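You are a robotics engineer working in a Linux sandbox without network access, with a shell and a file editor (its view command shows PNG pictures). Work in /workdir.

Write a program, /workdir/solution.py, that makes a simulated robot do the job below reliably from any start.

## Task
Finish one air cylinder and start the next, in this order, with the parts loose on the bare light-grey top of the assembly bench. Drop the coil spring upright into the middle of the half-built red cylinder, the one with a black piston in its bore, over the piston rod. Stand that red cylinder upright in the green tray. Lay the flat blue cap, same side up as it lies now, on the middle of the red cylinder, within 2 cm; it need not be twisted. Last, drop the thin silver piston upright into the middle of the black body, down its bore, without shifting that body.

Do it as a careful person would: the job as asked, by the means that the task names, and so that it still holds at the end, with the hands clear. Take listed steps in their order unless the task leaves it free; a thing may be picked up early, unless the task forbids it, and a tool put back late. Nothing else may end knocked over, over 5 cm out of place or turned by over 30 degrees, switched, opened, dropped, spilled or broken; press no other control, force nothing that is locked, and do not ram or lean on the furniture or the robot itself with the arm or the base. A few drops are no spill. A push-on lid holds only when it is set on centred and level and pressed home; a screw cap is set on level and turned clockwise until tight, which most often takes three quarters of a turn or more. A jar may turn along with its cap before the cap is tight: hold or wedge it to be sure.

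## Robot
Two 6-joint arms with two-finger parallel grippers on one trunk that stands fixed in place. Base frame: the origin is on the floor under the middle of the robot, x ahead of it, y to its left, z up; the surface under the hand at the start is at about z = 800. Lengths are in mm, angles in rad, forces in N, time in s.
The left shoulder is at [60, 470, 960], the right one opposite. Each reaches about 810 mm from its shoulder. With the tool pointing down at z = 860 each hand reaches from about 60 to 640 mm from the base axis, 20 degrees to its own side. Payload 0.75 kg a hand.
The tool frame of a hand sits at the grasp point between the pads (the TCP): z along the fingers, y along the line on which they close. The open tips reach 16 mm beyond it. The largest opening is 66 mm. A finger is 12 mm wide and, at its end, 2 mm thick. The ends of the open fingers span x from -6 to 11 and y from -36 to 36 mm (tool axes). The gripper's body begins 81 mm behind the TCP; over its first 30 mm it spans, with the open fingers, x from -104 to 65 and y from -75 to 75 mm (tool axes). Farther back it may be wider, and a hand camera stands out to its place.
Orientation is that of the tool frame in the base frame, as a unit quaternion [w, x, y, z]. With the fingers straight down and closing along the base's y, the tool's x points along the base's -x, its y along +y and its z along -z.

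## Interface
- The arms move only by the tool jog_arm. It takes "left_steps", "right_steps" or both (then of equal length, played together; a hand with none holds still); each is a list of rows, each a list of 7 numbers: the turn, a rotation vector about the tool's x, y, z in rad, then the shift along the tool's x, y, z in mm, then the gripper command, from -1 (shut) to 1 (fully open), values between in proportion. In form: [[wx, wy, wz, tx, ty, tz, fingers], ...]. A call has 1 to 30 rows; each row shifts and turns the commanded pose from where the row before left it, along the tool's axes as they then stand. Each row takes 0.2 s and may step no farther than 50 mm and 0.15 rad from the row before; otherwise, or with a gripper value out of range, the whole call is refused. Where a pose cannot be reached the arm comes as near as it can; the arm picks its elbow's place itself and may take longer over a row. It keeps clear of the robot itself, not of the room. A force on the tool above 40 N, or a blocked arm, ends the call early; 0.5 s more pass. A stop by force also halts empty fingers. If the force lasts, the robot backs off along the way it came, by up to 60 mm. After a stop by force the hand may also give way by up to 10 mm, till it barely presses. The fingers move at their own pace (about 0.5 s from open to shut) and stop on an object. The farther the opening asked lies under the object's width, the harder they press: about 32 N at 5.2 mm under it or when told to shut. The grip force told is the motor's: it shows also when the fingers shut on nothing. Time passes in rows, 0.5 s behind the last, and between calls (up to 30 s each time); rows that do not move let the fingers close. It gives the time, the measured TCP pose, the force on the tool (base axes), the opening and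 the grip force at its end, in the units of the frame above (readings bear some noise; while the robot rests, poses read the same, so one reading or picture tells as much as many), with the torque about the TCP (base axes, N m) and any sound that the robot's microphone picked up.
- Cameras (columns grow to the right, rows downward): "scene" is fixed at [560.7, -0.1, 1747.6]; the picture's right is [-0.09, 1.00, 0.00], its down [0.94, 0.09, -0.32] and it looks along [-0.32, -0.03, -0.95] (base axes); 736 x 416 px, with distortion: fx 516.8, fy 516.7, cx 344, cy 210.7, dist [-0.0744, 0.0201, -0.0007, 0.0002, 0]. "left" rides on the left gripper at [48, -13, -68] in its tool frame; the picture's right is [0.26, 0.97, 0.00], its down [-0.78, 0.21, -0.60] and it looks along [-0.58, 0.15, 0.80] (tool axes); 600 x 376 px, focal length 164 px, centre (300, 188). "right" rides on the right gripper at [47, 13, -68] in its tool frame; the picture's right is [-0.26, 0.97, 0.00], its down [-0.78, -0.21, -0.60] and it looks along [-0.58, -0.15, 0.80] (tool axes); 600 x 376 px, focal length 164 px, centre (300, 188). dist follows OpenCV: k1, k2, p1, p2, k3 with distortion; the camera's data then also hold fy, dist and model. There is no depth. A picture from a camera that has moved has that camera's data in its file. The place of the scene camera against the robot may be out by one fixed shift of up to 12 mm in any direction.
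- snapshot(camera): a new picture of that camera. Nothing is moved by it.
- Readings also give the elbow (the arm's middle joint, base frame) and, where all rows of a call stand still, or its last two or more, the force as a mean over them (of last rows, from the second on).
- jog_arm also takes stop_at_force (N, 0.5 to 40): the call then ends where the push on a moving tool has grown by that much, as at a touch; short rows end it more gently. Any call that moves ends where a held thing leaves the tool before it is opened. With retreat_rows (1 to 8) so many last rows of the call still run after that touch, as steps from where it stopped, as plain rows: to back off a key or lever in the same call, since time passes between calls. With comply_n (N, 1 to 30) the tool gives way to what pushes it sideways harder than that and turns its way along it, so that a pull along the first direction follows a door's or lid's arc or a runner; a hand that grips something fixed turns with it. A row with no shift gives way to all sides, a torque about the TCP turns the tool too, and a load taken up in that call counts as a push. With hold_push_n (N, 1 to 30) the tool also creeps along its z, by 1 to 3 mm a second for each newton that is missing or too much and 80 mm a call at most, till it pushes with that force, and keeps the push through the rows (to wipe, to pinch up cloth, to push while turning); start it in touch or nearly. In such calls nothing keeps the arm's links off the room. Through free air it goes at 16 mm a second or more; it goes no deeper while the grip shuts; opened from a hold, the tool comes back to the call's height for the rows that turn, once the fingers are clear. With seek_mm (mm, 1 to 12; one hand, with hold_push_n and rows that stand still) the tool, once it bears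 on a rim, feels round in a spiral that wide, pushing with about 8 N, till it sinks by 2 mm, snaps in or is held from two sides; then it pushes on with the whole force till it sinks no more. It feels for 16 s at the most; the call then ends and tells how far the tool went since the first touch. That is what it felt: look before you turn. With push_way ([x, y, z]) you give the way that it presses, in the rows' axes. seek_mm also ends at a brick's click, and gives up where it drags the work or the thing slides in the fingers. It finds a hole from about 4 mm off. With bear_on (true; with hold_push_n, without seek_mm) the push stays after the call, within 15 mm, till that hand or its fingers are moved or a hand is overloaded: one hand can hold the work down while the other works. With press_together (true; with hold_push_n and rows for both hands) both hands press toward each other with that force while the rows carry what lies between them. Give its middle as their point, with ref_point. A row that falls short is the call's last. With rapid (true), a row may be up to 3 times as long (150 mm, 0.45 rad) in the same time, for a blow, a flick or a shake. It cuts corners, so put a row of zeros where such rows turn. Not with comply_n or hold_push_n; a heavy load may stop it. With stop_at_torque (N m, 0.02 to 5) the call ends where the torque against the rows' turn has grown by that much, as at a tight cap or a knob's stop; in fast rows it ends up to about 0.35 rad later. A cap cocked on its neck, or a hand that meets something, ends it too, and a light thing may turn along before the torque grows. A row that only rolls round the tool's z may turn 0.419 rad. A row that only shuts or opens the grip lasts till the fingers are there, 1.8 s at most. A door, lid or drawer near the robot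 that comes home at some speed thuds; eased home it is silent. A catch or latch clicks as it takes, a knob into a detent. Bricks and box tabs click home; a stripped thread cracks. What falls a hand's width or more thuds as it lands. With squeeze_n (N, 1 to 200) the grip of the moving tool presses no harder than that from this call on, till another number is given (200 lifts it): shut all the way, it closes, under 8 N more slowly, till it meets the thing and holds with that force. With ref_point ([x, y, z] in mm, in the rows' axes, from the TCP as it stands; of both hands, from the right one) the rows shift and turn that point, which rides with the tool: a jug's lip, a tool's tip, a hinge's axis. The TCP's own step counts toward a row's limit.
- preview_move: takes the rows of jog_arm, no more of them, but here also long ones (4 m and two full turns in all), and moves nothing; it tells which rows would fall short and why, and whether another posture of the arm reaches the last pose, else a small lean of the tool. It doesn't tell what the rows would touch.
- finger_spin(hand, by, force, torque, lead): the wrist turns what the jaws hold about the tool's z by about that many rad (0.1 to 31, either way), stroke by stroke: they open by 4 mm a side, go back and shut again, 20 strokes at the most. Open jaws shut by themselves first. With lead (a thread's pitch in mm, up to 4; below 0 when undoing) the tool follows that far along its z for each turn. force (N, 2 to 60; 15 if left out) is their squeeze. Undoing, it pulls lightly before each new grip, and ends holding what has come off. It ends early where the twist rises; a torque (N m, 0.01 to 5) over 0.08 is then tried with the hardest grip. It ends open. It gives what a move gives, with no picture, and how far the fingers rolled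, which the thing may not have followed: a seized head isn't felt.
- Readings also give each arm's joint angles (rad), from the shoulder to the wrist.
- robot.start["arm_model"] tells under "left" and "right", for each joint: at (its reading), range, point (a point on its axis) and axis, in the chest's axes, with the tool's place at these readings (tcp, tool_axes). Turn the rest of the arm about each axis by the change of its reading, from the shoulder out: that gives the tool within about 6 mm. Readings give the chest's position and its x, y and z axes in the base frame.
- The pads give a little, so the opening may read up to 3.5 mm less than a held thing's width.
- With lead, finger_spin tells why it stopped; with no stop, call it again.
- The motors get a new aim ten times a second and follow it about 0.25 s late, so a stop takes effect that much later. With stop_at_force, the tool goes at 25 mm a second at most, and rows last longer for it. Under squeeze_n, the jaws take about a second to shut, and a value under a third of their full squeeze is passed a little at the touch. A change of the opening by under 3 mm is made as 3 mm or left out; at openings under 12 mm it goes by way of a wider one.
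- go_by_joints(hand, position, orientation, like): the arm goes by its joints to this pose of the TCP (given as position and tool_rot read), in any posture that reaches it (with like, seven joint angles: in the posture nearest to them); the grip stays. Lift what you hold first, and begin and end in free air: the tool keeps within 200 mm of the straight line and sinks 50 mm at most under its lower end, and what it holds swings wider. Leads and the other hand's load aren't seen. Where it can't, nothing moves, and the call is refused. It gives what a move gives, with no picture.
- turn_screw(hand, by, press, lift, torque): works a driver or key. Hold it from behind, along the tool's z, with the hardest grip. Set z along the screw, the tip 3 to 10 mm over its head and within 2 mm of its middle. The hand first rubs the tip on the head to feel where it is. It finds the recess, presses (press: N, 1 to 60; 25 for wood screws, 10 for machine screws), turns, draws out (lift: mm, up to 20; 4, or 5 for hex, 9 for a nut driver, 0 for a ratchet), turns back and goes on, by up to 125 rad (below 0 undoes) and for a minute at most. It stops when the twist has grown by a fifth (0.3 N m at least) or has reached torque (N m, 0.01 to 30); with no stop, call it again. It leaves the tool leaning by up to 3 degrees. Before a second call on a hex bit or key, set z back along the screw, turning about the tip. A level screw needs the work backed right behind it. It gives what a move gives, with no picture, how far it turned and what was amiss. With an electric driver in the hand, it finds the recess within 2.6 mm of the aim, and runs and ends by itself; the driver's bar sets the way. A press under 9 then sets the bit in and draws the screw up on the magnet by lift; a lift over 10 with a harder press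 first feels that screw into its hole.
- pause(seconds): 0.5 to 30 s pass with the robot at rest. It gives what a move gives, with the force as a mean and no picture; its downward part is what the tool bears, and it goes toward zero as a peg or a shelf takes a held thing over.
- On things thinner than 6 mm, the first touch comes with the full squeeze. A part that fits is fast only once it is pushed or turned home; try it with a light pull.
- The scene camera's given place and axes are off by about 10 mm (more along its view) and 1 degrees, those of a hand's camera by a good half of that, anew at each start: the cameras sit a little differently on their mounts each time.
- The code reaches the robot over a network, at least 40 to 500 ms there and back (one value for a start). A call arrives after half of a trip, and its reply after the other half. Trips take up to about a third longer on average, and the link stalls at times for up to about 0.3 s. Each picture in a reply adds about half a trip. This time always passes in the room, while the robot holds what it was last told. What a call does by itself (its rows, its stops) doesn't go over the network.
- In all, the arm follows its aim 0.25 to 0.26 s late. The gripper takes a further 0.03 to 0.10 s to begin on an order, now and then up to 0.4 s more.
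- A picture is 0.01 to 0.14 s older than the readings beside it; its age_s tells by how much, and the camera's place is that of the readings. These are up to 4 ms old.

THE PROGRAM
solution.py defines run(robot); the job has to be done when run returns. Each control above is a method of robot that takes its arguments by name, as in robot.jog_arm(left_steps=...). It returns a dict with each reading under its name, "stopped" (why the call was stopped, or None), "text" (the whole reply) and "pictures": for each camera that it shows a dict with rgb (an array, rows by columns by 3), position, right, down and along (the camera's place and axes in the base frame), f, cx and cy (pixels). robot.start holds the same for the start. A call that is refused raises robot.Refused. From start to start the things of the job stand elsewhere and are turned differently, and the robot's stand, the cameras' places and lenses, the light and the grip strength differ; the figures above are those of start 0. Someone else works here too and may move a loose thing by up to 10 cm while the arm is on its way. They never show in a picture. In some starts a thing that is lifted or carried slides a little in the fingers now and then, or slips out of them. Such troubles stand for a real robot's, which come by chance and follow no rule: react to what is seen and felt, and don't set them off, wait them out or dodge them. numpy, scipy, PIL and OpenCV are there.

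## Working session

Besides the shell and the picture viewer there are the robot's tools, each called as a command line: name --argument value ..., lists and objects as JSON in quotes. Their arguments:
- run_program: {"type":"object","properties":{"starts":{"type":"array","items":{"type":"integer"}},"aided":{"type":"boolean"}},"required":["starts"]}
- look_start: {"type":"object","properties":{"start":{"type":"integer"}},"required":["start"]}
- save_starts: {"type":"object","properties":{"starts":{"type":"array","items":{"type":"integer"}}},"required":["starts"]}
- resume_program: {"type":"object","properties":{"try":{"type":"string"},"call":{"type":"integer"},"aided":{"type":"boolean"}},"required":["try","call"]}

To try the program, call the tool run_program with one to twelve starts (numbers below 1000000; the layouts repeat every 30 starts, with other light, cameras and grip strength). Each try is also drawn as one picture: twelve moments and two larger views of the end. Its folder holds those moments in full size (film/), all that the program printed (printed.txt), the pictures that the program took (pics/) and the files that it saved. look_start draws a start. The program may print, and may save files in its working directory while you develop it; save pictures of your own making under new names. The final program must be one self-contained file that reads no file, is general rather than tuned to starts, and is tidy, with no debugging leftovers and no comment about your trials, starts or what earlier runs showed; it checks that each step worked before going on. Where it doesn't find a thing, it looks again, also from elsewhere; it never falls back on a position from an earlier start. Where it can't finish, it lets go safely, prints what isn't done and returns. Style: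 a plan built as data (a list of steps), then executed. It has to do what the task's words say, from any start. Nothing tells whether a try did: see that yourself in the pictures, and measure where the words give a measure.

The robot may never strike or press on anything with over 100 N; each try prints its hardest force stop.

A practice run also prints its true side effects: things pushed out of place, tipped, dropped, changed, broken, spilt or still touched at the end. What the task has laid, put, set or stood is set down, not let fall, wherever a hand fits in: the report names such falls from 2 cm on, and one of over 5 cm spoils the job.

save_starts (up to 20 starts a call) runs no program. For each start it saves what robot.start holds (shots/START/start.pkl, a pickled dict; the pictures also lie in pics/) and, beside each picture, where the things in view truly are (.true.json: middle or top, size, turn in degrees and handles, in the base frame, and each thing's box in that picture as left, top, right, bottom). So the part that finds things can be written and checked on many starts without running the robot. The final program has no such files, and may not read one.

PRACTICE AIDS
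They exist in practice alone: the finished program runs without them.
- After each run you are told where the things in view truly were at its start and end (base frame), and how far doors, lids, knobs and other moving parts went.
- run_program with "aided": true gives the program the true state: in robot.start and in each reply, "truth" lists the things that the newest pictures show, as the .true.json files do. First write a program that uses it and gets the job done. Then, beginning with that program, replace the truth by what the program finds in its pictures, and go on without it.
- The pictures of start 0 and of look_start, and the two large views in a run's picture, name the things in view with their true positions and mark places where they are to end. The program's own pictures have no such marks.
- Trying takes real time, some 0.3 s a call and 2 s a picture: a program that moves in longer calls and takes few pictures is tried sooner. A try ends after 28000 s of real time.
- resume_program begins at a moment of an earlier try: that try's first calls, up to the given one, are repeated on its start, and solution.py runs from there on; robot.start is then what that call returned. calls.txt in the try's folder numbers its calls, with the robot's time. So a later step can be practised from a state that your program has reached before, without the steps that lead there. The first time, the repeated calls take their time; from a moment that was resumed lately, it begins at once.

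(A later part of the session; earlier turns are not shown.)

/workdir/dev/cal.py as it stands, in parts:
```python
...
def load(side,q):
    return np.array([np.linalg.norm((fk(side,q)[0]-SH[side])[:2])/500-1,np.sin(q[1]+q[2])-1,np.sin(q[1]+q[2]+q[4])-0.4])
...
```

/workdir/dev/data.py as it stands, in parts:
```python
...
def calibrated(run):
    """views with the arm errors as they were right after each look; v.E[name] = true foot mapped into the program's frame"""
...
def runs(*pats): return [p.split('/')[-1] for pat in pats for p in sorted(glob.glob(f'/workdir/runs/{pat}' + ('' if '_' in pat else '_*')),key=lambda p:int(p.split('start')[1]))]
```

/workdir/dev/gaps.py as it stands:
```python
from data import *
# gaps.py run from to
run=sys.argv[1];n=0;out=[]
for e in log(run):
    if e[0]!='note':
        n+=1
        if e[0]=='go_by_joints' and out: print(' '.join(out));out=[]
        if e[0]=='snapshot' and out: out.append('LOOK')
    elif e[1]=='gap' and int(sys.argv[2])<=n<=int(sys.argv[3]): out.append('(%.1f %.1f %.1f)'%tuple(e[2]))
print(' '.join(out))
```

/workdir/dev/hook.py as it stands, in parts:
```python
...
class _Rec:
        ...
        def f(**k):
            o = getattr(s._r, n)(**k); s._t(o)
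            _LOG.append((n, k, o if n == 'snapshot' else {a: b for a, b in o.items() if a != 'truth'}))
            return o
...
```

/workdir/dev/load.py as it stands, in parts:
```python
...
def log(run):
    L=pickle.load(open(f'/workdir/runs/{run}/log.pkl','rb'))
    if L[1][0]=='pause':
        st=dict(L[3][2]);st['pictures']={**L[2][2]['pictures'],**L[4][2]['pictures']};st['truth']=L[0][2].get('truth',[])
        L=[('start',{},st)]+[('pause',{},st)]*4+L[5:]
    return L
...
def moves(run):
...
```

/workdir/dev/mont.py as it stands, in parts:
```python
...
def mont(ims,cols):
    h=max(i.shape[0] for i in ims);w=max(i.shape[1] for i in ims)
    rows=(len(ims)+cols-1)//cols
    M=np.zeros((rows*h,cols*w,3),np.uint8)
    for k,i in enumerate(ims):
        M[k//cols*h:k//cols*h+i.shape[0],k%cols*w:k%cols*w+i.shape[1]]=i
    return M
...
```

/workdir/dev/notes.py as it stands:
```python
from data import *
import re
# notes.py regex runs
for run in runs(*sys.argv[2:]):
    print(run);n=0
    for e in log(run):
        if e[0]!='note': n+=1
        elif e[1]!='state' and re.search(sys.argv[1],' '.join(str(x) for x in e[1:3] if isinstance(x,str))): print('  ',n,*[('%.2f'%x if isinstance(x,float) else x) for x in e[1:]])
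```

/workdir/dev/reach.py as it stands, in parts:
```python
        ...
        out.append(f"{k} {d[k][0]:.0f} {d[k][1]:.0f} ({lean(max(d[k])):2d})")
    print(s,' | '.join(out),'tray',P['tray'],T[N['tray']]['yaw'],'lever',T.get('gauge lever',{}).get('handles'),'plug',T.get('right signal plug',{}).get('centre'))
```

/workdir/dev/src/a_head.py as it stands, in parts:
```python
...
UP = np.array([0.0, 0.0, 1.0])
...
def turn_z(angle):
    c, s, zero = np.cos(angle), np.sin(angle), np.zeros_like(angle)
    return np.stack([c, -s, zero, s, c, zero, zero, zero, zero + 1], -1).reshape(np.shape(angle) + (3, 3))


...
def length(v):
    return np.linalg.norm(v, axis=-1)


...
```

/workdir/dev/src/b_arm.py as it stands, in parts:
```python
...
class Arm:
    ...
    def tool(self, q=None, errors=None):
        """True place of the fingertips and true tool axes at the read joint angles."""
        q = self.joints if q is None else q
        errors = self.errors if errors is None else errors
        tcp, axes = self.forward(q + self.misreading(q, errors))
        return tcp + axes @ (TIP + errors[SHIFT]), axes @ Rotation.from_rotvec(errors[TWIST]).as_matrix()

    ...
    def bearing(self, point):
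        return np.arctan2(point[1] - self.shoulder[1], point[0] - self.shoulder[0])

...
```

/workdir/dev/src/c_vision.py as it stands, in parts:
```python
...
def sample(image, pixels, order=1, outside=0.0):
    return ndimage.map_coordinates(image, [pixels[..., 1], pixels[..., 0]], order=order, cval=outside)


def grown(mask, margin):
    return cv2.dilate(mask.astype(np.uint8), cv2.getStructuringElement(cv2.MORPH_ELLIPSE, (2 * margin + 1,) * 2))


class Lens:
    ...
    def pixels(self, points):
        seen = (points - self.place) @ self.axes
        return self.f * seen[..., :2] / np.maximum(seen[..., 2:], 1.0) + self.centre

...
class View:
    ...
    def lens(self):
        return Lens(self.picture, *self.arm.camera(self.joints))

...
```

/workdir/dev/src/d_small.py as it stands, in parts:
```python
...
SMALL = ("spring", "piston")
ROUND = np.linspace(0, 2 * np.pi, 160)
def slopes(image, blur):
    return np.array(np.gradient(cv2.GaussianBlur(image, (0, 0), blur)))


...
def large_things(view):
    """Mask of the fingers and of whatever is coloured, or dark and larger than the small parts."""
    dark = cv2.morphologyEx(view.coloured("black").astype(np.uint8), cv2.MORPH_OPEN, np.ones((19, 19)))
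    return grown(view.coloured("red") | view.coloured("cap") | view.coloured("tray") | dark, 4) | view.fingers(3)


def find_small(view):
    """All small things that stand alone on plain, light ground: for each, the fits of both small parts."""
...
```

View /workdir/dev/a1.png

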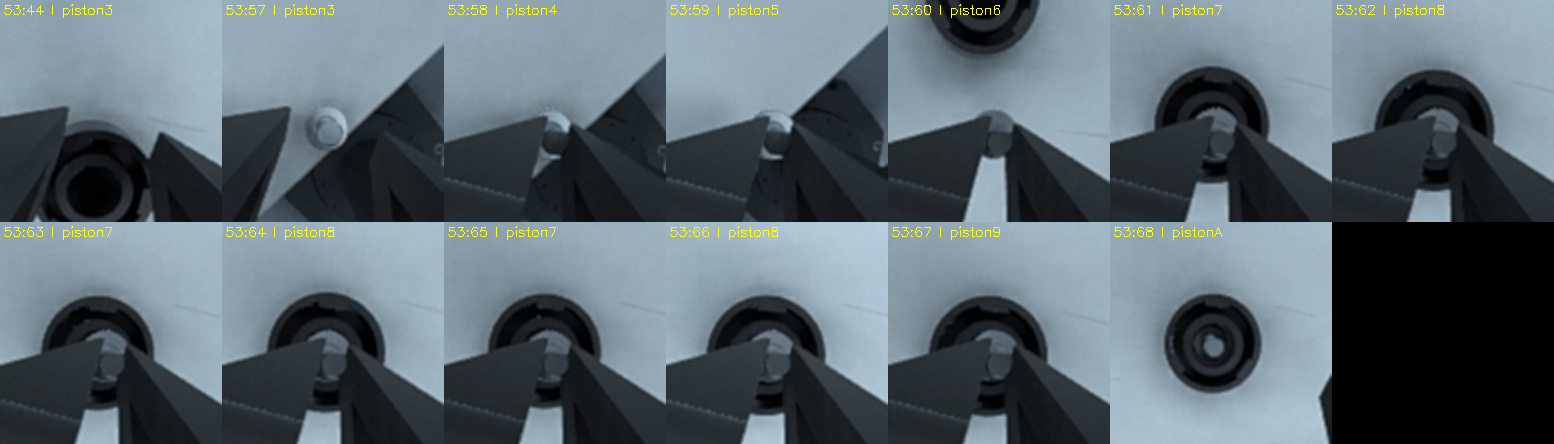

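View /workdir/dev/a.png

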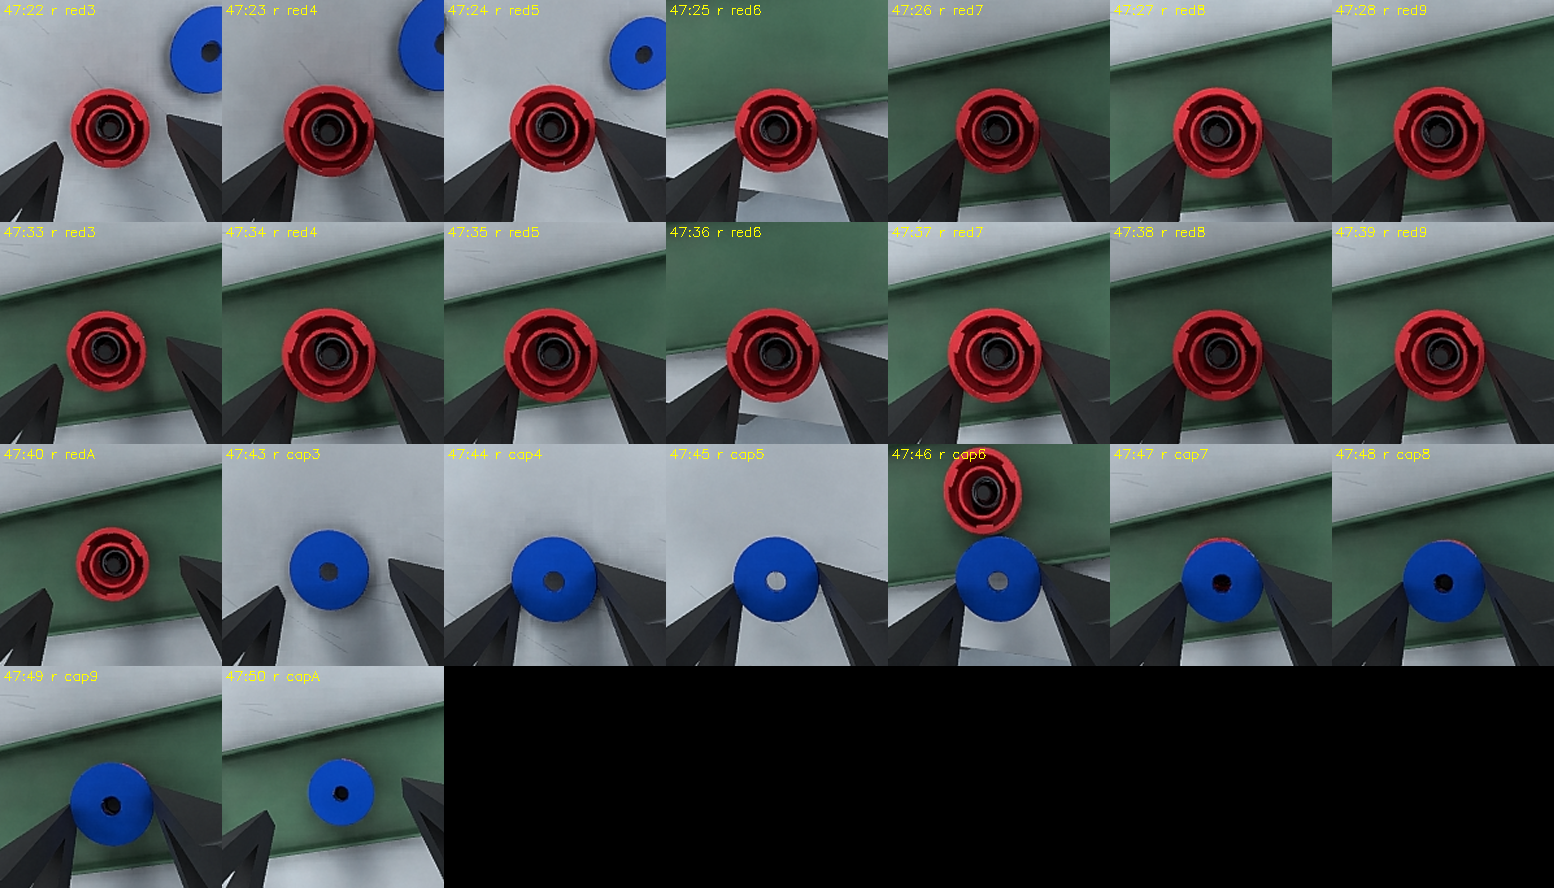

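```bash
cd /workdir/dev && python notes.py 'outline|locate (black|piston)|seen piston|pick|search' 016_start53 | sed 's/array//g;s/np.float64//g' | cut -c1-900 | head -40
cat > u1.py <<'E'
from data import *
# all small candidates in survey/search/0 views with features
rows=[]
for run in runs('013','014','015','016'):
    for i,v in enumerate(calibrated(run)):
        if v.tag not in('survey','search') and v.tag[-1] not in '023': continue
        for fits in find_small(v):
            d={n:length((fits[n][0]-v.E[n])[:2]) if n in v.E else 999 for n in SMALL};n=min(d,key=d.get)
            rows.append((run,i,v.tag,n if d[n]<12 else 'false',fits['spring'][1],fits['piston'][1],length(fits['piston'][0]-v.lens().place),fits['piston'][0],cv2.getRectSubPix(v.picture['rgb'][:,:,::-1].copy(),(49,49),tuple(v.lens().pixels(fits['piston'][0]+8*UP)))))
pickle.dump(rows,open('U.pkl','wb'))
for k in('spring','piston','false'):
    a=np.array([r[4:7] for r in rows if r[3]==k]);print(k,len(a),np.percentile(a,[0,5,25,50,75,95,100],axis=0).T)
E
time python u1.py
```

```text
016_start53
   18 outline 261.00 592.00 399.00
   37 outline 250.00 576.00 394.00
   37 locate black [(([500., 128., 815.]), (2.23)), (([501., 126., 821.]), (2.23)), (([500., 124., 819.]), (2.23)), (([499., 129., 821.]), (2.23)), (([502., 129., 820.]), (2.23)), (([506., 149., 813.]), (2.23)), (([502., 139., 812.]), (2.23))]
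   37 outline 242.00 568.00 407.00
   37 locate black [(([501., 128., 815.]), (2.23)), (([502., 126., 821.]), (2.23)), (([500., 124., 819.]), (2.23)), (([499., 129., 821.]), (2.23)), (([502., 129., 820.]), (2.23)), (([507., 148., 813.]), (2.23)), (([502., 139., 812.]), (2.23))]
   37 locate piston [(([532., 119., 821.]), (0.03)), (([514., 102., 821.]), (-0.14)), (([474., -48., 821.]), (-0.54)), (([475., -49., 821.]), (-0.54)), (([479., -42., 821.]), (-0.54)), (([479., -45., 821.]), (-0.54))]
   37 pick spring right 0.70 0.35
   108 pick red right 0.30 0.35
   164 pick cap right 0.30 0.35
   221 pick piston left 0.30 0.30
   226 seen piston [-7.2   8.69  0.  ] 0.52 0.51
   230 seen piston [-6.05 -1.82  0.  ] 0.72 0.71
   235 seen piston [-8.35 -8.26  0.  ] 0.60 0.55
   244 pick piston left 0.20 0.40
   247 seen piston [-10.06  -4.05   0.  ] 0.32 0.26
   247 locate piston []
   247 search
   249 locate piston []
   251 locate piston []
   253 locate piston []
   255 locate piston []
   257 locate piston []
   259 locate piston []
   261 locate piston []
   263 locate piston []
   265 locate piston [(([254.,  13., 821.]), (0.24))]
   265 pick piston left 0.20 0.35
   267 seen piston [-2.81  1.78  0.  ] 0.74 0.29
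   271 seen piston [ 0.46 -0.66  0.  ] 0.65 0.31
   278 seen piston [ 0.25 -0.37  0.  ] 0.70 0.38
spring 195 [[  0.17   0.36   0.68   0.8    0.87   0.93   0.97]
 [  0.36   0.48   0.61   0.7    0.79   0.93   0.97]
 [ 98.26 110.87 129.59 234.66 308.76 363.52 376.87]]
piston 342 [[  0.12   0.2    0.33   0.41   0.52   0.75   0.91]
 [  0.5    0.53   0.66   0.74   0.84   0.94   0.96]
 [109.27 130.55 203.76 245.11 318.37 360.75 381.12]]
false 774 [[  0.12   0.29   0.41   0.5    0.62   0.78   0.88]
 [  0.46   0.51   0.58   0.69   0.77   0.88   0.94]
 [128.6  181.79 246.12 284.18 323.46 368.33 383.14]]
real	2m9.182s
user	4m12.422s
sys	0m3.148s
```

```bash
cd /workdir/dev && cat > u2.py <<'E'
from data import *
rows=pickle.load(open('U.pkl','rb'));O={}
for run in dict.fromkeys(r[0] for r in rows):
    o=[e[2:] for e in log(run) if e[:2]==('note','outline')]
    st=log(run)[0][2];T={}
    for e in log(run):
        if e[0]!='note': T.update({t['name']:t for t in e[2].get('truth',[]) if 'centre' in t})
    O[run]=o[-1] if o else None;print(run,np.array(o).tolist(),T['gauge lever']['centre'])
def im(r):
    a=cv2.resize(r[-1],None,fx=2.2,fy=2.2,interpolation=cv2.INTER_CUBIC);cv2.putText(a,'%s:%d'%(r[0].split('start')[1],r[1]),(2,11),0,0.38,(0,255,255),1);cv2.putText(a,'%d %d %d'%(100*r[4],100*r[5],r[6]),(2,104),0,0.38,(0,0,255),1);return a
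F=[r for r in rows if r[3]=='false' and O[r[0]] and O[r[0]][0]-10<r[7][0]<O[r[0]][1]+30 and -620<r[7][1]<O[r[0]][2]+5]
P=sorted([r for r in rows if r[3]=='piston'],key=lambda r:r[5]-r[4])[:28]
S=sorted([r for r in rows if r[3]=='spring'],key=lambda r:r[4]-r[5])[:28]
print(len(F));cv2.imwrite('a.png',mont([im(r) for r in P+S+F[::max(1,len(F)//98+1)][:98]],14))
E
python u2.py
```

```text
013_start0 [] [657.0, -323.0, 940.0]
013_start2 [] [657.0, -373.0, 940.0]
013_start5 [] [657.0, -323.0, 940.0]
013_start10 [] [657.0, -322.0, 940.0]
013_start15 [] [657.0, -373.0, 940.0]
013_start18 [] [707.0, -323.0, 940.0]
014_start40 [[226.0, 548.0, 382.0], [230.0, 560.0, 395.0], [250.0, 576.0, 407.0]] [657.0, -322.0, 940.0]
014_start41 [[212.0, 534.0, 388.0], [219.0, 547.0, 383.0], [247.0, 575.0, 410.0]] [657.0, -322.0, 940.0]
014_start42 [[234.0, 582.0, 379.0], [236.0, 570.0, 381.0], [236.0, 566.0, 406.0]] [657.0, -323.0, 940.0]
014_start43 [[303.0, 558.0, 417.0], [298.0, 545.0, 410.0], [288.0, 619.0, 398.0]] [707.0, -322.0, 940.0]
015_start44 [[236.0, 570.0, 340.0], [232.0, 564.0, 242.0], [234.0, 560.0, 354.0]] [657.0, -373.0, 940.0]
015_start45 [[227.0, 548.0, 345.0], [230.0, 554.0, 350.0], [240.0, 571.0, 354.0]] [657.0, -372.0, 940.0]
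015_start46 [[306.0, 632.0, 359.0], [300.0, 623.0, 363.0], [288.0, 614.0, 347.0]] [707.0, -372.0, 940.0]
015_start47 [[246.0, 562.0, 413.0], [242.0, 568.0, 409.0], [238.0, 568.0, 400.0]] [657.0, -322.0, 940.0]
015_start48 [[295.0, 628.0, 414.0], [289.0, 614.0, 405.0], [288.0, 617.0, 402.0]] [707.0, -322.0, 940.0]
015_start49 [[253.0, 566.0, 402.0], [242.0, 552.0, 412.0], [244.0, 570.0, 403.0]] [657.0, -323.0, 940.0]
016_start50 [[255.0, 588.0, 515.0], [250.0, 578.0, 510.0], [238.0, 562.0, 504.0]] [657.0, -222.0, 940.0]
016_start51 [[308.0, 650.0, 455.0], [295.0, 638.0, 452.0], [283.0, 616.0, 454.0]] [707.0, -272.0, 940.0]
016_start52 [[241.0, 564.0, 418.0], [240.0, 566.0, 416.0], [244.0, 572.0, 400.0]] [657.0, -323.0, 940.0]
016_start53 [[261.0, 592.0, 399.0], [250.0, 576.0, 394.0], [242.0, 568.0, 407.0]] [657.0, -323.0, 940.0]
016_start54 [[275.0, 604.0, 386.0], [278.0, 612.0, 390.0], [284.0, 616.0, 404.0]] [707.0, -323.0, 940.0]
016_start55 [[260.0, 588.0, 396.0], [250.0, 569.0, 375.0], [246.0, 578.0, 346.0]] [657.0, -372.0, 940.0]
522
```

View /workdir/dev/a.png

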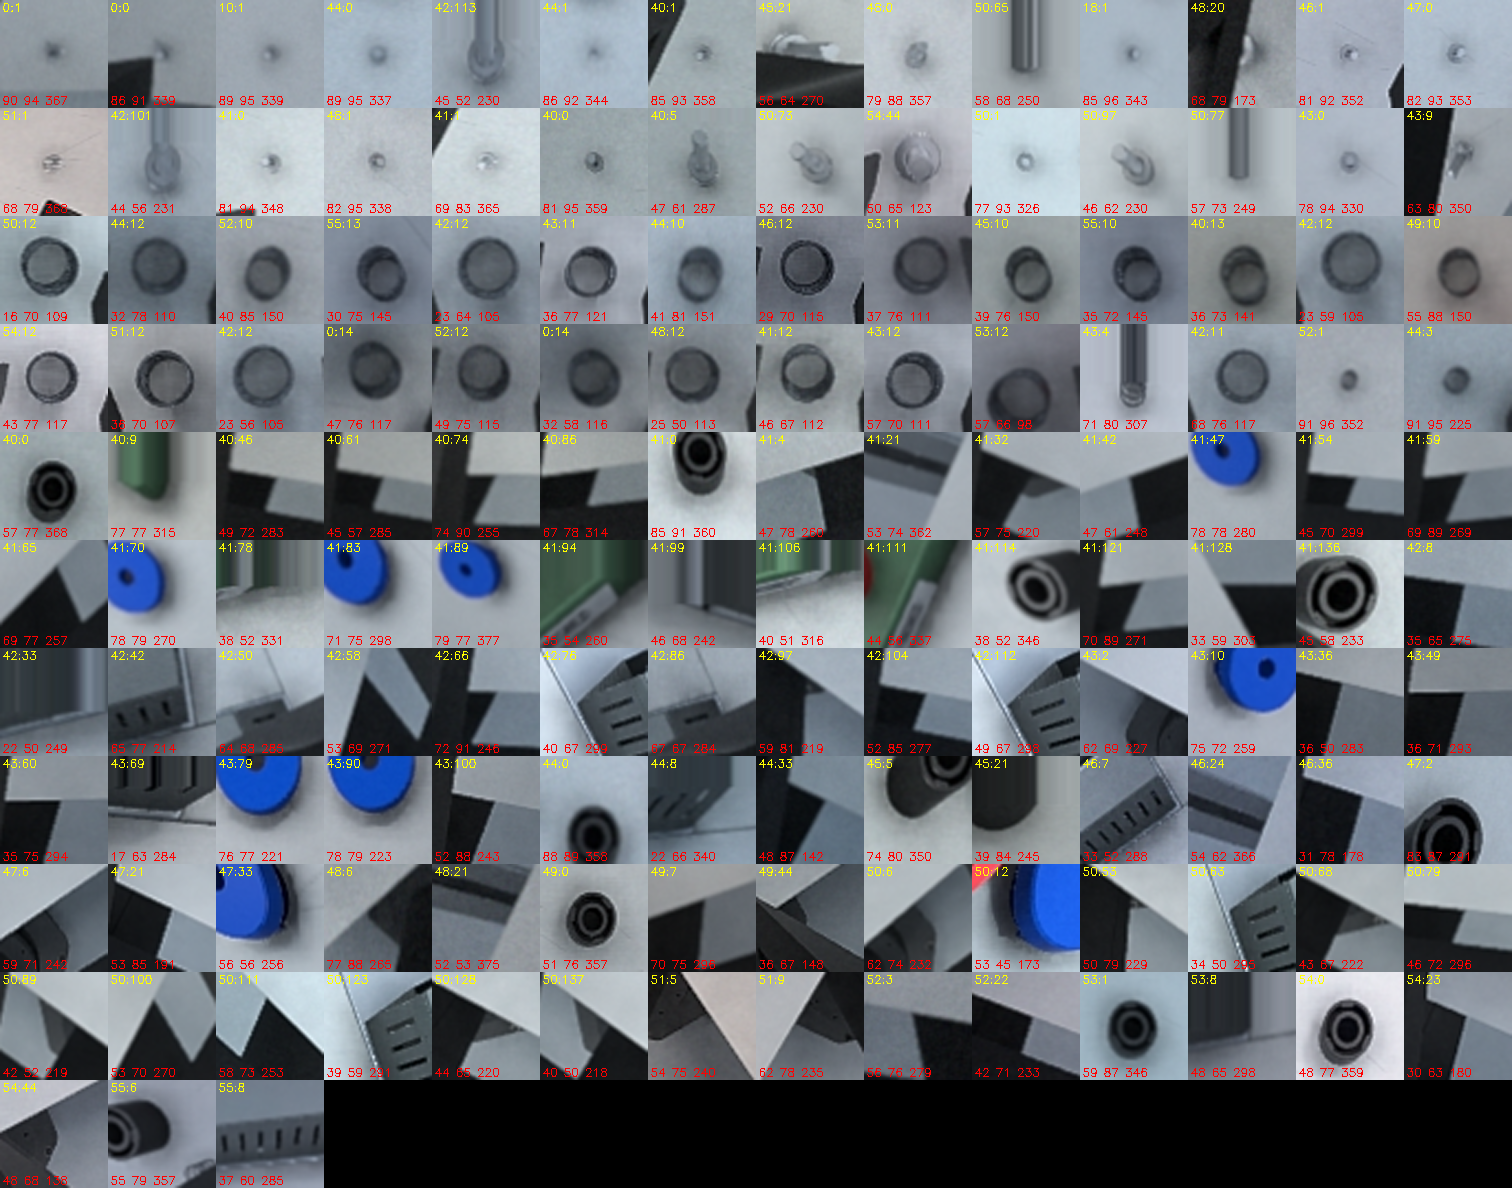

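```bash
cd /workdir/dev && cat > u3.py <<'E'
from data import *
rows=pickle.load(open('U.pkl','rb'));out=[]
def feats(v,hidden,grey,S,foot):
    lens=v.lens()
    disc=lambda r,h: lens.pixels(foot+r*turn_z(ROUND)[...,0]+h*UP)
    m=np.zeros(grey.shape,np.uint8);cv2.fillConvexPoly(m,cv2.convexHull(np.rint(np.r_[disc(8,0),disc(7.5,14),disc(3.5,21)]).astype(np.int32)),1)
    px=lens.f/((foot-lens.place)@lens.axes[:,2])
    body=grown(m,1)>0
    if not body.any(): return [0]*7
    band=(grown(m,int(7*px+3.5))>0)&~(grown(m,int(3*px+2.5))>0)
    free=hidden==0
    light=np.percentile(grey[band],80)
    plain=(np.abs(grey[band]/light-1)<0.16).mean()
    g=S[:,body&free];ev=np.linalg.eigvalsh(g@g.T+1e-9*np.eye(2))
    mag=np.hypot(*S);e=np.sqrt((mag[body]**2).mean())
    inside=np.r_[disc(8,0),disc(3.5,21)];ins=(sample(np.ones_like(grey),inside,0,0)).mean()
    return free[body].mean()*ins,plain,ev[0]/ev[1],np.percentile(grey[body],10)/light,e/np.percentile(mag[band],75),e,light/np.percentile(grey[:160],75)
for run in dict.fromkeys(r[0] for r in rows):
    V=calibrated(run)
    for i in dict.fromkeys(r[1] for r in rows if r[0]==run):
        v=V[i];hidden=large_things(v);grey=v.rgb.mean(2);S=slopes(np.log(grey+0.3),1.0)
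        for r in rows:
            if r[:2]==(run,i): out.append(r+(feats(v,hidden,grey,S,r[7]),))
pickle.dump(out,open('U2.pkl','wb'))
for k in('spring','piston','false'):
    a=np.array([r[-1] for r in out if r[3]==k]);print(k,len(a));print(np.percentile(a,[0,2,5,10,25,50,75,90,95,98,100],axis=0).T)
E
time python u3.py
```

```text
spring 195
[[ 0.35  0.5   0.95  1.    1.    1.    1.    1.    1.    1.    1.  ]
 [ 0.56  0.61  0.65  0.71  0.84  0.96  1.    1.    1.    1.    1.  ]
 [ 0.04  0.24  0.43  0.5   0.57  0.71  0.81  0.89  0.92  0.95  0.96]
 [ 0.26  0.29  0.3   0.31  0.35  0.4   0.46  0.5   0.53  0.56  0.9 ]
 [ 0.95  2.41  3.12  3.81  5.39  6.66  7.89  9.05 10.33 10.71 13.16]
 [ 0.03  0.04  0.05  0.05  0.06  0.07  0.08  0.09  0.09  0.1   0.12]
 [ 0.76  0.79  0.81  0.84  0.91  0.99  1.04  1.09  1.13  1.2   1.22]]
piston 342
[[0.27 0.37 0.5  0.77 1.   1.   1.   1.   1.   1.   1.  ]
 [0.35 0.52 0.58 0.74 0.95 1.   1.   1.   1.   1.   1.  ]
 [0.19 0.34 0.38 0.42 0.48 0.6  0.71 0.8  0.88 0.92 0.99]
 [0.13 0.27 0.44 0.51 0.6  0.63 0.66 0.69 0.72 0.77 0.89]
 [0.89 2.19 2.5  2.91 3.39 4.11 5.31 6.35 7.08 7.71 9.16]
 [0.02 0.03 0.03 0.03 0.03 0.04 0.05 0.06 0.07 0.09 0.13]
 [0.7  0.82 0.85 0.88 0.92 0.97 1.01 1.02 1.05 1.07 1.15]]
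false 774
[[ 0.2   0.24  0.26  0.29  0.31  0.36  0.57  0.94  1.    1.    1.  ]
 [ 0.05  0.24  0.28  0.31  0.34  0.4   0.57  0.71  0.8   0.85  1.  ]
 [ 0.01  0.02  0.03  0.05  0.11  0.24  0.41  0.55  0.63  0.76  0.96]
 [ 0.    0.01  0.04  0.1   0.12  0.19  0.31  0.43  0.51  0.6   0.86]
 [ 0.35  0.77  1.03  1.16  1.73  3.4   8.83 13.94 17.76 22.18 26.39]
 [ 0.02  0.03  0.04  0.05  0.06  0.09  0.11  0.13  0.14  0.15  0.2 ]
 [ 0.65  0.7   0.74  0.79  0.86  0.93  0.98  1.03  1.08  1.13  1.34]]
real	0m14.776s
user	0m13.976s
sys	0m0.988s
```

```bash
cd /workdir/dev && cat > u4.py <<'E'
from data import *
rows=pickle.load(open('U2.pkl','rb'))
def im(r):
    a=cv2.resize(r[-2],None,fx=2.6,fy=2.6,interpolation=cv2.INTER_CUBIC);cv2.putText(a,'%s:%d %s %d %d'%(r[0].split('start')[1],r[1],r[3][0],*r[7][:2]),(2,11),0,0.36,(0,255,255),1);f=r[-1];cv2.putText(a,'%d %d %d %d %.1f'%(*(100*np.array(f[:4])),f[4]),(2,122),0,0.38,(0,0,255),1);return a
ok=lambda f: f[0]>0.9 and f[1]>0.55 and f[2]>0.28 and f[3]>0.25 and f[4]>2.2
F=[r for r in rows if r[3]=='false' and ok(r[-1])];T=[r for r in rows if r[3]!='false' and not ok(r[-1])]
print(len(F),len(T));cv2.imwrite('a.png',mont([im(r) for r in F+T],12))
E
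python u4.py
```

```text
1 62
```

View /workdir/dev/a.png

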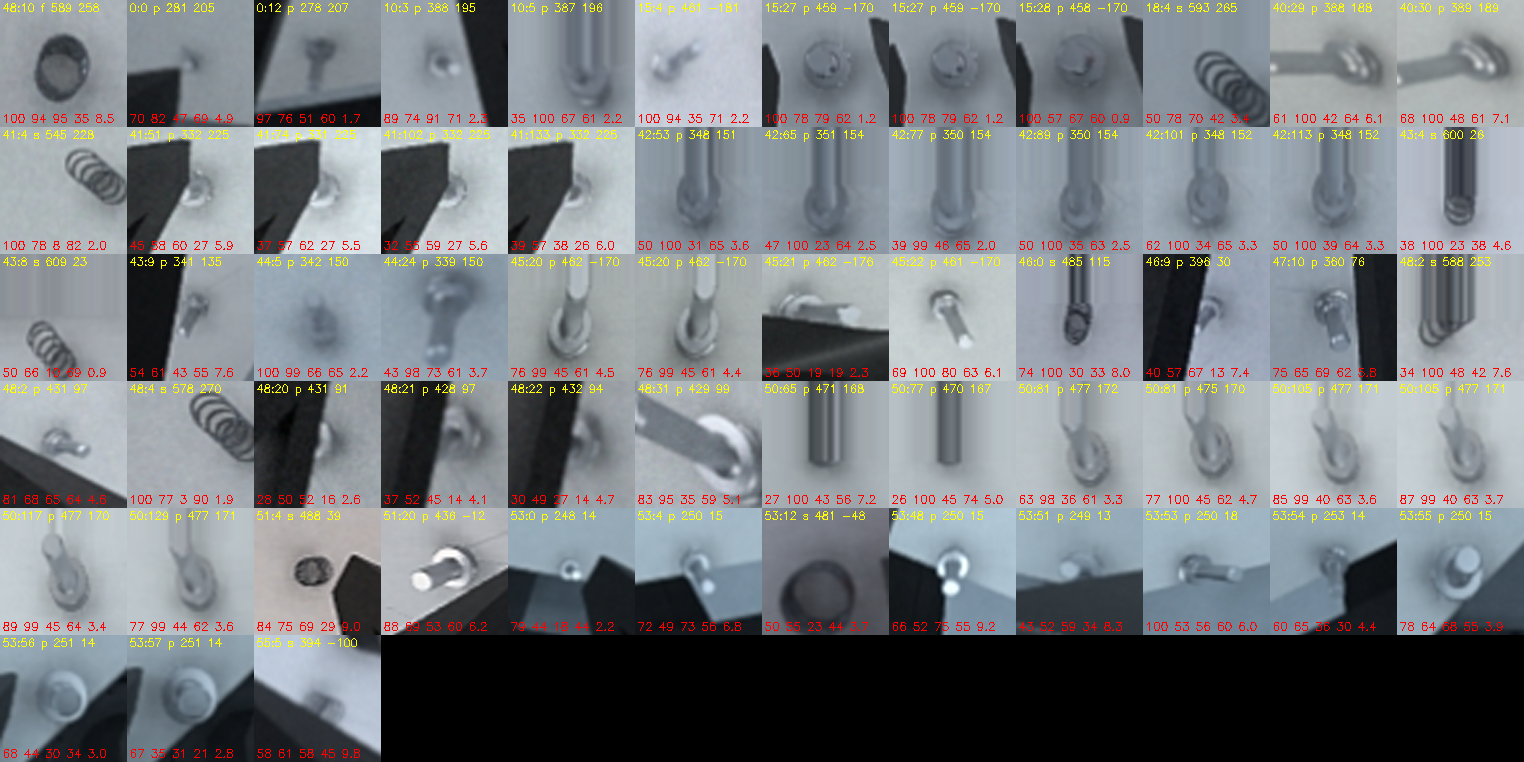

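```bash
cd /workdir/dev && sed -i 's/^ok=.*/ok=lambda f: f[0]>0.6 and f[1]>0.42 and f[2]>0.3 and f[3]>0.25 and f[4]>2.0/; s/for r in F+T/for r in F/' u4.py && python u4.py
```

```text
5 34
```

View /workdir/dev/a.png

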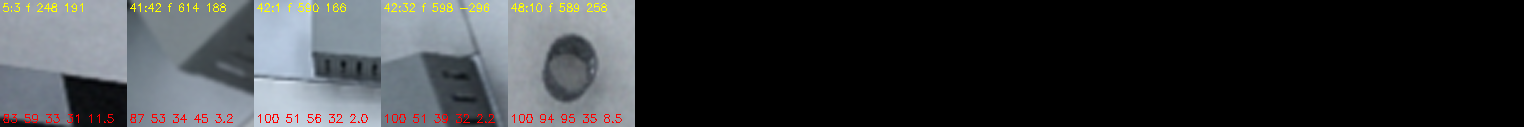

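```bash
cd /workdir/dev && python gaps.py 016_start52 0 999 | cut -c1-1100; echo;  python gaps.py 016_start50 0 125 | cut -c1-900
```

```text
(-1.0 -0.9 -9.3) (0.4 0.8 -6.7) (0.4 1.0 -5.8) (0.7 0.6 -2.6) (-0.1 0.2 -2.1) (-0.1 0.5 0.2) LOOK (-0.0 0.6 -9.8) (0.5 -0.8 -7.9) (0.9 -0.9 -5.4) (0.7 -1.1 -3.8) (0.8 -0.1 -1.8) (0.9 -0.0 0.5) LOOK LOOK LOOK
(0.5 -0.8 -2.6) (1.0 -1.0 -1.6) (1.2 0.4 -0.9) (1.2 0.5 -0.7) (1.4 0.5 2.0) LOOK (1.6 0.6 -4.0) (1.7 0.5 -2.5) (1.5 0.5 -2.4) (1.7 0.2 0.2) LOOK
(1.9 0.5 -0.9) (1.9 0.2 -0.7) (1.8 0.1 0.3) LOOK (1.7 0.3 -5.7) (1.5 0.2 -5.2) (0.8 0.0 -2.9) (0.7 -0.0 -2.8) (0.4 -0.0 -2.9) (0.4 -0.1 -1.6) (-0.1 -0.0 -0.2) LOOK (-0.1 0.0 -8.2) (-1.1 0.1 -8.6) (-1.5 0.1 -8.1) (-1.4 -0.3 -7.8) (-1.9 -0.3 -7.8) (-1.6 -0.1 -6.8) (-1.2 -0.3 -5.4) (0.5 -0.4 -1.9) (0.8 0.4 -1.4) (0.6 0.5 -1.2) (0.2 0.5 -1.0) (0.4 0.6 -0.4) (0.4 0.6 1.4) LOOK LOOK LOOK
(-0.4 0.0 -9.0) (0.1 -0.3 -7.5) (0.1 -0.4 -6.0) (-0.1 0.0 -3.3) (-0.7 -0.2 -1.6) (-0.2 -0.2 -0.2) LOOK (-0.2 -0.2 -16.4) (0.0 -0.1 -14.3) (0.7 0.3 -12.1) (0.2 0.4 -12.0) (0.8 0.5 -8.4) (0.7 0.4 -6.6) (0.9 0.2 -5.3) (0.7 0.1 -4.5) (0.0 -0.2 -2.8) (-0.7 -0.2 -2.7) (-0.5 -0.4 -1.7) (-0.4 -0.3 0.1) LOOK LOOK LOOK
(0.4 -1.0 -6.7) (0.4 -1.2 -4.7) (0.1 0.1 -3.2) (-0.4 0.3 -1.7) (-0.2 0.4 1.4) LOOK (-0.2 0.4 -4.6) (-0.3 0.6 -3.5) (-0.3 0.6 -0.7) (-0.3 0.5 -0.2) LOOK (-0.3 0.6 -5.2) (-0.1 -0.4 -4.7) (-0.3 -0.7 -3.4) (-0.3 -0.4 -2.7) (-0.6 -0.4 -2.4) (-1.1 -0.1 -2.6) (-1.4 -0.1 -2.5) (-1.7 0.3 -2.2) (-2.1 0.4 -2.0) (-2.6 0.5 -2.0) LOOK LOOK LOOK
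(-0.6 -0.3 -11.2) (-0.3 -0.3 -8.6) (-0.9 -0.4 -7.0) (-0.7 0.5 -5.1) (0.1 0.7 -3.2) (0.2 0.6 -0.8) (0.7 -0.4 1.0) LOOK (0.8 -0.3 -8.5) (0.5 -0.4 -7.4) (-0.1 -1.0 -6.5) (-0.2 0.1 -4.7) (-0.4 -0.2 -2.7) (-0.3 0.0 -1.6) (-0.5 0.2 -0.8) (0.4 0.3 0.0) LOOK LOOK LOOK
(0.3 0.3 -5.8) (0.4 0.3 -5.7) (0.9 0.2 -4.0) (1.3 0.3 -2.6) (0.9 0.2 -2.1) (1.1 -0.1 0.1) LOOK (1.2 -0.1 -5.9) (0.9 -0.3 -5.4) (0.1 -0.5 -4.6) (-0.1 -0.8 -3.4) (-0.9 -0.1 -2.9) (-0.9 -0.1 -2.6) (-1.1 0.1 -2.0) (-0.5 0.1 -1.0) (-0.4 0.2 -0.5) (-0.2 -0.2 0.9) LOOK (-0.3 -0.2 -5.1) (-0.0 0.3 -3.5) (-0.2 0.2 -3.4) (-0.5 0.2 -3.3) (-1.1 0.4 -3.2) (-1.4 0.4 -3.0) (-1.7 0.3 -2.9) (-1.7 0.2 -2.5) (-1.6 0.1 -2.3) LOOK LOOK LOOK
(-0.3 -1.0 -10.3) (-0.2 -1.2 -7.7) (-0.2 0.2 -6.6) (-0.5 0.4 -4.2) (0.2 0.4 -3.2) (-0.1 0.8 -1.1) (-0.4 0.5 0.7) LOOK (-0.1 0.4 -11.3) (-0.1 0.4 -10.1) (-0.6 0.5 -8.0) (0.0 -0.9 -7.0) (0.3 -0.9 -5.3) (0.6 -1.0 -3.6) (0.3 0.3 -2.8) (0.5 0.6 -1.2) (0.1 0.8 -0.4) LOOK LOOK LOOK
(-1.1 0.9 -7.7) (-0.3 -0.2 -5.9) (0.0 -0.1 -5.6) (0.3 -0.6 -3.9) (0.2 -0.8 -3.4) (0.2 0.3 -2.9) (-0.1 0.4 -1.3) (-0.6 0.7 -0.5) (-0.6 -0.0 -0.1) LOOK (-0.9 0.1 -6.1) (0.2 -0.2 -4.7) (0.5 -0.1 -2.8) (0.2 -0.4 -2.7) (0.3 -0.0 -0.7) (0.1 0.1 -0.4) (-0.0 0.2 0.5) LOOK (0.0 0.0 -10.5) (-0.4 0.4 -8.9) (-0.8 0.3 -8.5) (-0.4 0.2 -7.9) (-0.4 0.1 -7.8) (-0.8 0.0 -7.7) (-1.4 0.2 -7.8) (-1.5 -0.3 -7.4) (-1.7 -0.6 -7.4) LOOK LOOK

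(0.1 -1.0 -12.6) (1.1 -0.3 -9.3) (1.0 0.4 -7.3) (0.4 0.4 -5.0) (1.2 -0.3 -1.8) (1.2 -0.1 0.7) LOOK (1.2 -0.3 -9.3) (1.2 -0.7 -7.1) (0.8 -0.5 -5.9) (0.6 0.8 -5.0) (-0.2 1.2 -3.9) (-0.9 1.2 -3.6) (-1.6 0.5 -2.3) (-1.3 0.2 -0.8) (-1.0 0.1 -0.4) (-0.7 -0.3 0.0) LOOK LOOK LOOK
(-1.9 -0.6 -6.7) (-1.6 -0.4 -5.5) (0.0 -0.5 -2.1) (0.3 -0.4 -1.7) (-0.4 -0.2 -1.5) (0.1 -0.0 0.2) LOOK (0.4 0.2 -6.2) (1.2 0.4 -4.4) (0.9 0.5 -4.1) (1.1 0.6 -3.6) (1.8 0.4 -0.8) (1.9 0.3 1.1) LOOK
(-0.6 0.1 -1.2) (-0.3 0.0 0.5) LOOK (-0.5 -0.2 -5.5) (1.4 -0.3 -2.1) (1.5 -0.5 -1.7) (1.7 -0.6 -1.3) (1.8 -0.7 -1.2) (1.6 0.0 -1.1) (1.7 0.2 0.3) LOOK
(1.4 1.3 -0.3) LOOK (1.1 1.3 -6.3) (1.1 0.3 -5.3) (1.2 0.2 -5.0) (0.7 0.1 -4.8) (0.8 0.2 -4.5) (0.8 0.1 -4.2) (0.5 -0.1 -4.1) (0.3 -0.4 -3.3) (0.3 -0.3 -1.4) (0.4 -0.2 -1.1) (0.1 -0.2 -0.6) (0.3 -0.2 0.9) LOOK (0.3 -0.4 -7.0) (-0.1 -0.2 -6.8) (-0.2 -0.3 -6.1) (-0.3 -0.4 -4.8) (-0.3 -0.3 -3.4) (-0.3 0.1 -1.8) (-1.0 -0.1 -1.2) (-1.3 0.0 -1.0) (-0.6 0.1 0.6) LOOK LOOK LOOK
```

```bash
cd /workdir/dev && cat > v1.py <<'E'
from data import *
M=[m for m in moves(sys.argv[1]) if m['tag'] and m['tag'].startswith(sys.argv[2])]
for i,m in enumerate(M):
    a=m['arm']
    if m['n']>1 or i==0: q0,c0=m['q'],m['qc'];tip=a.tool(q0)[0];R=turn_z(a.bearing(tip));J=np.array([(a.tool(q0+1e-4*d)[0]-tip)@R/1e-4 for d in np.eye(6)]);lev=length(J);new=True;continue
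    if new: print('J',J.round().tolist());new=False
    print(m['tag'],'cmd',((m['qc']-c0)*lev)[:5],'act',((m['q']-q0)*lev)[:5],'lag',((m['qc']-m['q'])*lev)[:5], np.array(m['o'][a.side+'_force'])@R)
E
python v1.py 016_start52 spring | cut -c1-170
```

```text
J [[-0.0, -572.0, 0.0], [-135.0, 6.0, -571.0], [-329.0, 14.0, -335.0], [-17.0, -161.0, -22.0], [-205.0, 28.0, -60.0], [-1.0, 2.0, -0.0]]
spring2 cmd [ 1.43  0.84  2.19 -0.27 -1.23] act [ 1.79 -0.29  4.91 -0.29 -2.  ] lag [ 0.19 -3.7  -1.19 -0.01 -0.52] [4.71 0.23 5.6 ]
spring2 cmd [-0.65  2.99  2.43 -0.14 -2.23] act [ 1.93  0.35  5.88 -0.32 -3.  ] lag [-2.02 -2.2  -1.91  0.15 -0.51] [ 4.33 -0.08  5.7 ]
spring2 cmd [-1.45  5.21  2.57 -0.13 -3.13] act [ 1.39  3.62  5.95 -0.22 -3.49] lag [-2.28 -3.25 -1.85  0.05 -0.93] [-1.61 -1.19  4.5 ]
spring2 cmd [-1.96  7.48  2.63 -0.16 -4.01] act [ 0.77  4.43  6.23 -0.24 -4.85] lag [-2.18 -1.79 -2.07  0.04 -0.44] [ 2.43 -0.6   6.  ]
spring2 cmd [-1.95  9.19  3.53 -0.26 -5.04] act [ 0.99  6.27  7.14 -0.27 -5.95] lag [-2.4  -1.93 -2.07 -0.02 -0.38] [ 3.99 -0.62  4.1 ]
spring3 cmd [-2.46 10.89  3.58 -0.27 -5.71] act [-0.35  7.98  7.46 -0.32 -5.97] lag [-1.55 -1.92 -2.36  0.02 -1.03] [-0.01 -0.78  5.  ]
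spring3 cmd [-0.35 12.71  3.45 -0.55 -6.21] act [-0.49 10.61  7.6  -0.31 -6.45] lag [ 0.69 -2.74 -2.62 -0.27 -1.05] [-3.52  1.    4.6 ]
spring3 cmd [ 0.35 14.62  3.17 -0.68 -6.75] act [-0.44 12.45  7.59 -0.64 -7.05] lag [ 1.34 -2.67 -2.88 -0.07 -0.98] [-3.97  2.18  4.6 ]
spring3 cmd [ 1.21 16.41  3.08 -0.84 -7.31] act [ 0.6  14.78  7.49 -0.82 -7.52] lag [ 1.17 -3.21 -2.88 -0.06 -1.08] [-5.02  0.93  4.4 ]
spring3 cmd [ 1.21 18.23  2.95 -0.9  -7.91] act [ 0.72 17.22  7.72 -0.88 -8.29] lag [ 1.04 -3.84 -3.24 -0.06 -0.91] [-7.73  0.14  4.2 ]
spring3 cmd [ 1.21 18.23  2.95 -0.9  -7.91] act [ 0.56 17.34  7.68 -0.3  -8.53] lag [ 1.2  -3.95 -3.2  -0.63 -0.67] [-5.47 -0.73  4.6 ]
J [[-0.0, -606.0, 0.0], [-119.0, 4.0, -606.0], [-287.0, 11.0, -350.0], [-13.0, -180.0, -22.0], [-206.0, 22.0, -60.0], [-1.0, 2.0, -0.0]]
spring6 cmd [ 1.37  1.08  0.07 -0.16 -0.35] act [-0.09 -0.41  2.16 -0.09 -0.8 ] lag [ 2.29 -4.42 -4.22 -0.08  0.71] [ 7.22 -0.07  5.5 ]
spring6 cmd [ 2.14  2.45 -0.25 -0.26 -0.64] act [ 1.25 -0.16  2.88 -0.13 -1.07] lag [ 1.72 -3.3  -5.26 -0.14  0.69] [-1.54  0.79  3.7 ]
spring6 cmd [ 0.4   3.81 -0.74 -0.1  -0.96] act [ 1.37  0.05  2.87 -0.12 -1.11] lag [-0.14 -2.15 -5.74  0.01  0.42] [0.74 0.32 3.9 ]
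spring6 cmd [ 0.    5.04 -1.35 -0.07 -1.11] act [ 1.26  2.76  2.94  0.   -1.52] lag [-0.43 -3.63 -6.41 -0.08  0.67] [-16.4    0.36   2.2 ]
spring7 cmd [-0.48  6.95 -2.41 -0.03 -1.29] act [ 1.26  4.78  2.32 -0.06 -1.46] lag [-0.91 -3.74 -6.86  0.02  0.44] [-16.82   0.3    1.9 ]
spring7 cmd [-0.91  8.96 -3.63  0.   -1.43] act [ 1.23  4.97  2.2  -0.06 -1.53] lag [-1.31 -1.93 -7.95  0.06  0.36] [-14.82   0.3    2.5 ]
spring7 cmd [-1.32 10.83 -4.65  0.03 -1.62] act [ 0.94  8.36  1.31 -0.09 -1.52] lag [-1.42 -3.45 -8.08  0.11  0.16] [-18.96  -0.71   1.9 ]
J [[-0.0, -605.0, 0.0], [-121.0, 4.0, -604.0], [-289.0, 10.0, -349.0], [-13.0, -181.0, -21.0], [-207.0, 21.0, -59.0], [-1.0, 2.0, -0.0]]
spring8 cmd [-1.16  2.07 -1.51  0.12 -0.05] act [-0.32  0.21 -0.   -0.03 -0.04] lag [-0.6  -5.08 -4.01 -0.75 -0.7 ] [-12.74  -0.3    1.5 ]
spring8 cmd [-1.18  4.03 -3.12  0.12  0.03] act [-0.34  1.69 -0.75 -0.05  0.01] lag [-0.6  -4.61 -4.87 -0.72 -0.67] [-19.36   0.54   1.  ]
spring7 cmd [-1.38  6.06 -4.36  0.14 -0.1 ] act [-0.36  2.49 -1.06 -0.06 -0.06] lag [-0.78 -3.38 -5.8  -0.7  -0.72] [-16.72   0.06   2.7 ]
spring7 cmd [-1.58  7.95 -5.41  0.15 -0.27] act [-0.32  7.05 -3.89 -0.33  0.08] lag [-1.02 -6.05 -4.02 -0.42 -1.04] [-16.24   0.2    1.6 ]
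spring7 cmd [-1.58  9.09 -5.43  0.12 -0.66] act [-0.44  7.16 -3.91 -0.27  0.01] lag [-0.89 -5.03 -4.01 -0.5  -1.35] [-11.92  -0.04   2.5 ]
spring7 cmd [-1.58 10.16 -5.35  0.1  -1.07] act [-0.41  7.27 -4.   -0.33 -0.38] lag [-0.93 -4.06 -3.84 -0.47 -1.38] [-11.4    0.31   4.1 ]
spring7 cmd [-1.58 11.19 -5.21  0.07 -1.49] act [-0.55  8.64 -3.99 -0.34 -0.65] lag [-0.79 -4.41 -3.72 -0.49 -1.53] [-14.04   0.8    2.5 ]
spring7 cmd [-1.59 12.22 -5.07  0.04 -1.91] act [-0.52 10.37 -4.22 -0.33 -1.23] lag [-0.82 -5.1  -3.34 -0.52 -1.37] [-13.42   0.96   2.6 ]
spring8 cmd [-1.59 13.13 -4.78  0.01 -2.37] act [-0.5  10.84 -4.86 -0.37 -2.07] lag [-0.85 -4.65 -2.41 -0.51 -0.98] [0.86 0.48 4.4 ]
spring8 cmd [-1.58 12.83 -2.79 -0.04 -3.21] act [-0.59 10.97 -4.1  -0.31 -2.97] lag [-0.75 -5.1  -1.19 -0.62 -0.92] [ 6.5  -0.51  4.9 ]
spring8 cmd [-1.57 12.54 -0.81 -0.1  -4.04] act [-0.98 10.79 -3.29 -0.35 -3.4 ] lag [-0.35 -5.2  -0.01 -0.64 -1.33] [ 0.76 -0.32  4.8 ]
spring8 cmd [-1.35 12.27  1.14 -0.17 -4.86] act [-1.18 10.92 -3.14 -0.3  -4.04] lag [ 0.08 -5.61  1.78 -0.77 -1.5 ] [ 3.44 -1.08  5.4 ]
spring8 cmd [-1.09 12.01  3.07 -0.26 -5.67] act [-1.03 11.   -1.66 -0.33 -4.79] lag [ 0.18 -5.94  2.23 -0.82 -1.57] [ 4.92 -0.45  6.5 ]
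spring8 cmd [-1.08 11.75  5.   -0.31 -6.5 ] act [-1.14 11.29  0.05 -0.4  -5.55] lag [ 0.3  -6.49  2.46 -0.81 -1.63] [ 4.58 -0.07  5.3 ]
spring8 cmd [-0.85 11.52  6.9  -0.39 -7.31] act [-1.01 11.24  5.2  -0.72 -7.2 ] lag [ 0.4  -6.67 -0.8  -0.56 -0.79] [ 7.14 -0.49  4.7 ]
spring8 cmd [ 0.9  12.69  6.85 -0.6  -7.62] act [-0.18 11.5   5.49 -0.76 -7.16] lag [ 1.32 -5.76 -1.14 -0.73 -1.14] [-4.36  0.53  3.6 ]
spring8 cmd [-0.84 13.75  6.95 -0.45 -8.1 ] act [-0.15 11.75  5.58 -0.69 -7.52] lag [-0.45 -4.95 -1.13 -0.65 -1.27] [-0.1 -0.3  4.2]
spring8 cmd [-1.25 14.81  7.05 -0.44 -8.54] act [-0.21 11.73  6.12 -0.75 -8.27] lag [-0.79 -3.87 -1.57 -0.58 -0.95] [5.94 0.41 6.  ]
spring8 cmd [-1.61 15.86  7.16 -0.43 -8.97] act [-0.15 12.03  6.62 -0.74 -8.56] lag [-1.22 -3.12 -1.95 -0.58 -1.1 ] [-2.06  0.42  4.  ]
spring8 cmd [-2.05 16.61  7.23 -0.4  -9.28] act [-0.14 14.25  6.19 -0.76 -8.66] lag [-1.67 -4.59 -1.46 -0.54 -1.3 ] [-5.36 -1.97  4.6 ]
spring9 cmd [-2.05 16.61  7.23 -0.4  -9.28] act [-0.3  14.1   6.47 -1.34 -9.4 ] lag [-1.51 -4.45 -1.73  0.04 -0.57] [-3.56  1.42 -0.5 ]
J [[-0.0, -606.0, 0.0], [-102.0, 4.0, -606.0], [-275.0, 10.0, -353.0], [-12.0, -186.0, -21.0], [-206.0, 20.0, -60.0], [-1.0, 2.0, -0.0]]
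spring9 cmd [0. 0. 0. 0. 0.] act [ 0.26 -0.12  1.01 -0.69 -0.83] lag [  0.23 -19.47  -2.61  -0.01   0.13] [-3.7   0.41 -2.2 ]
```

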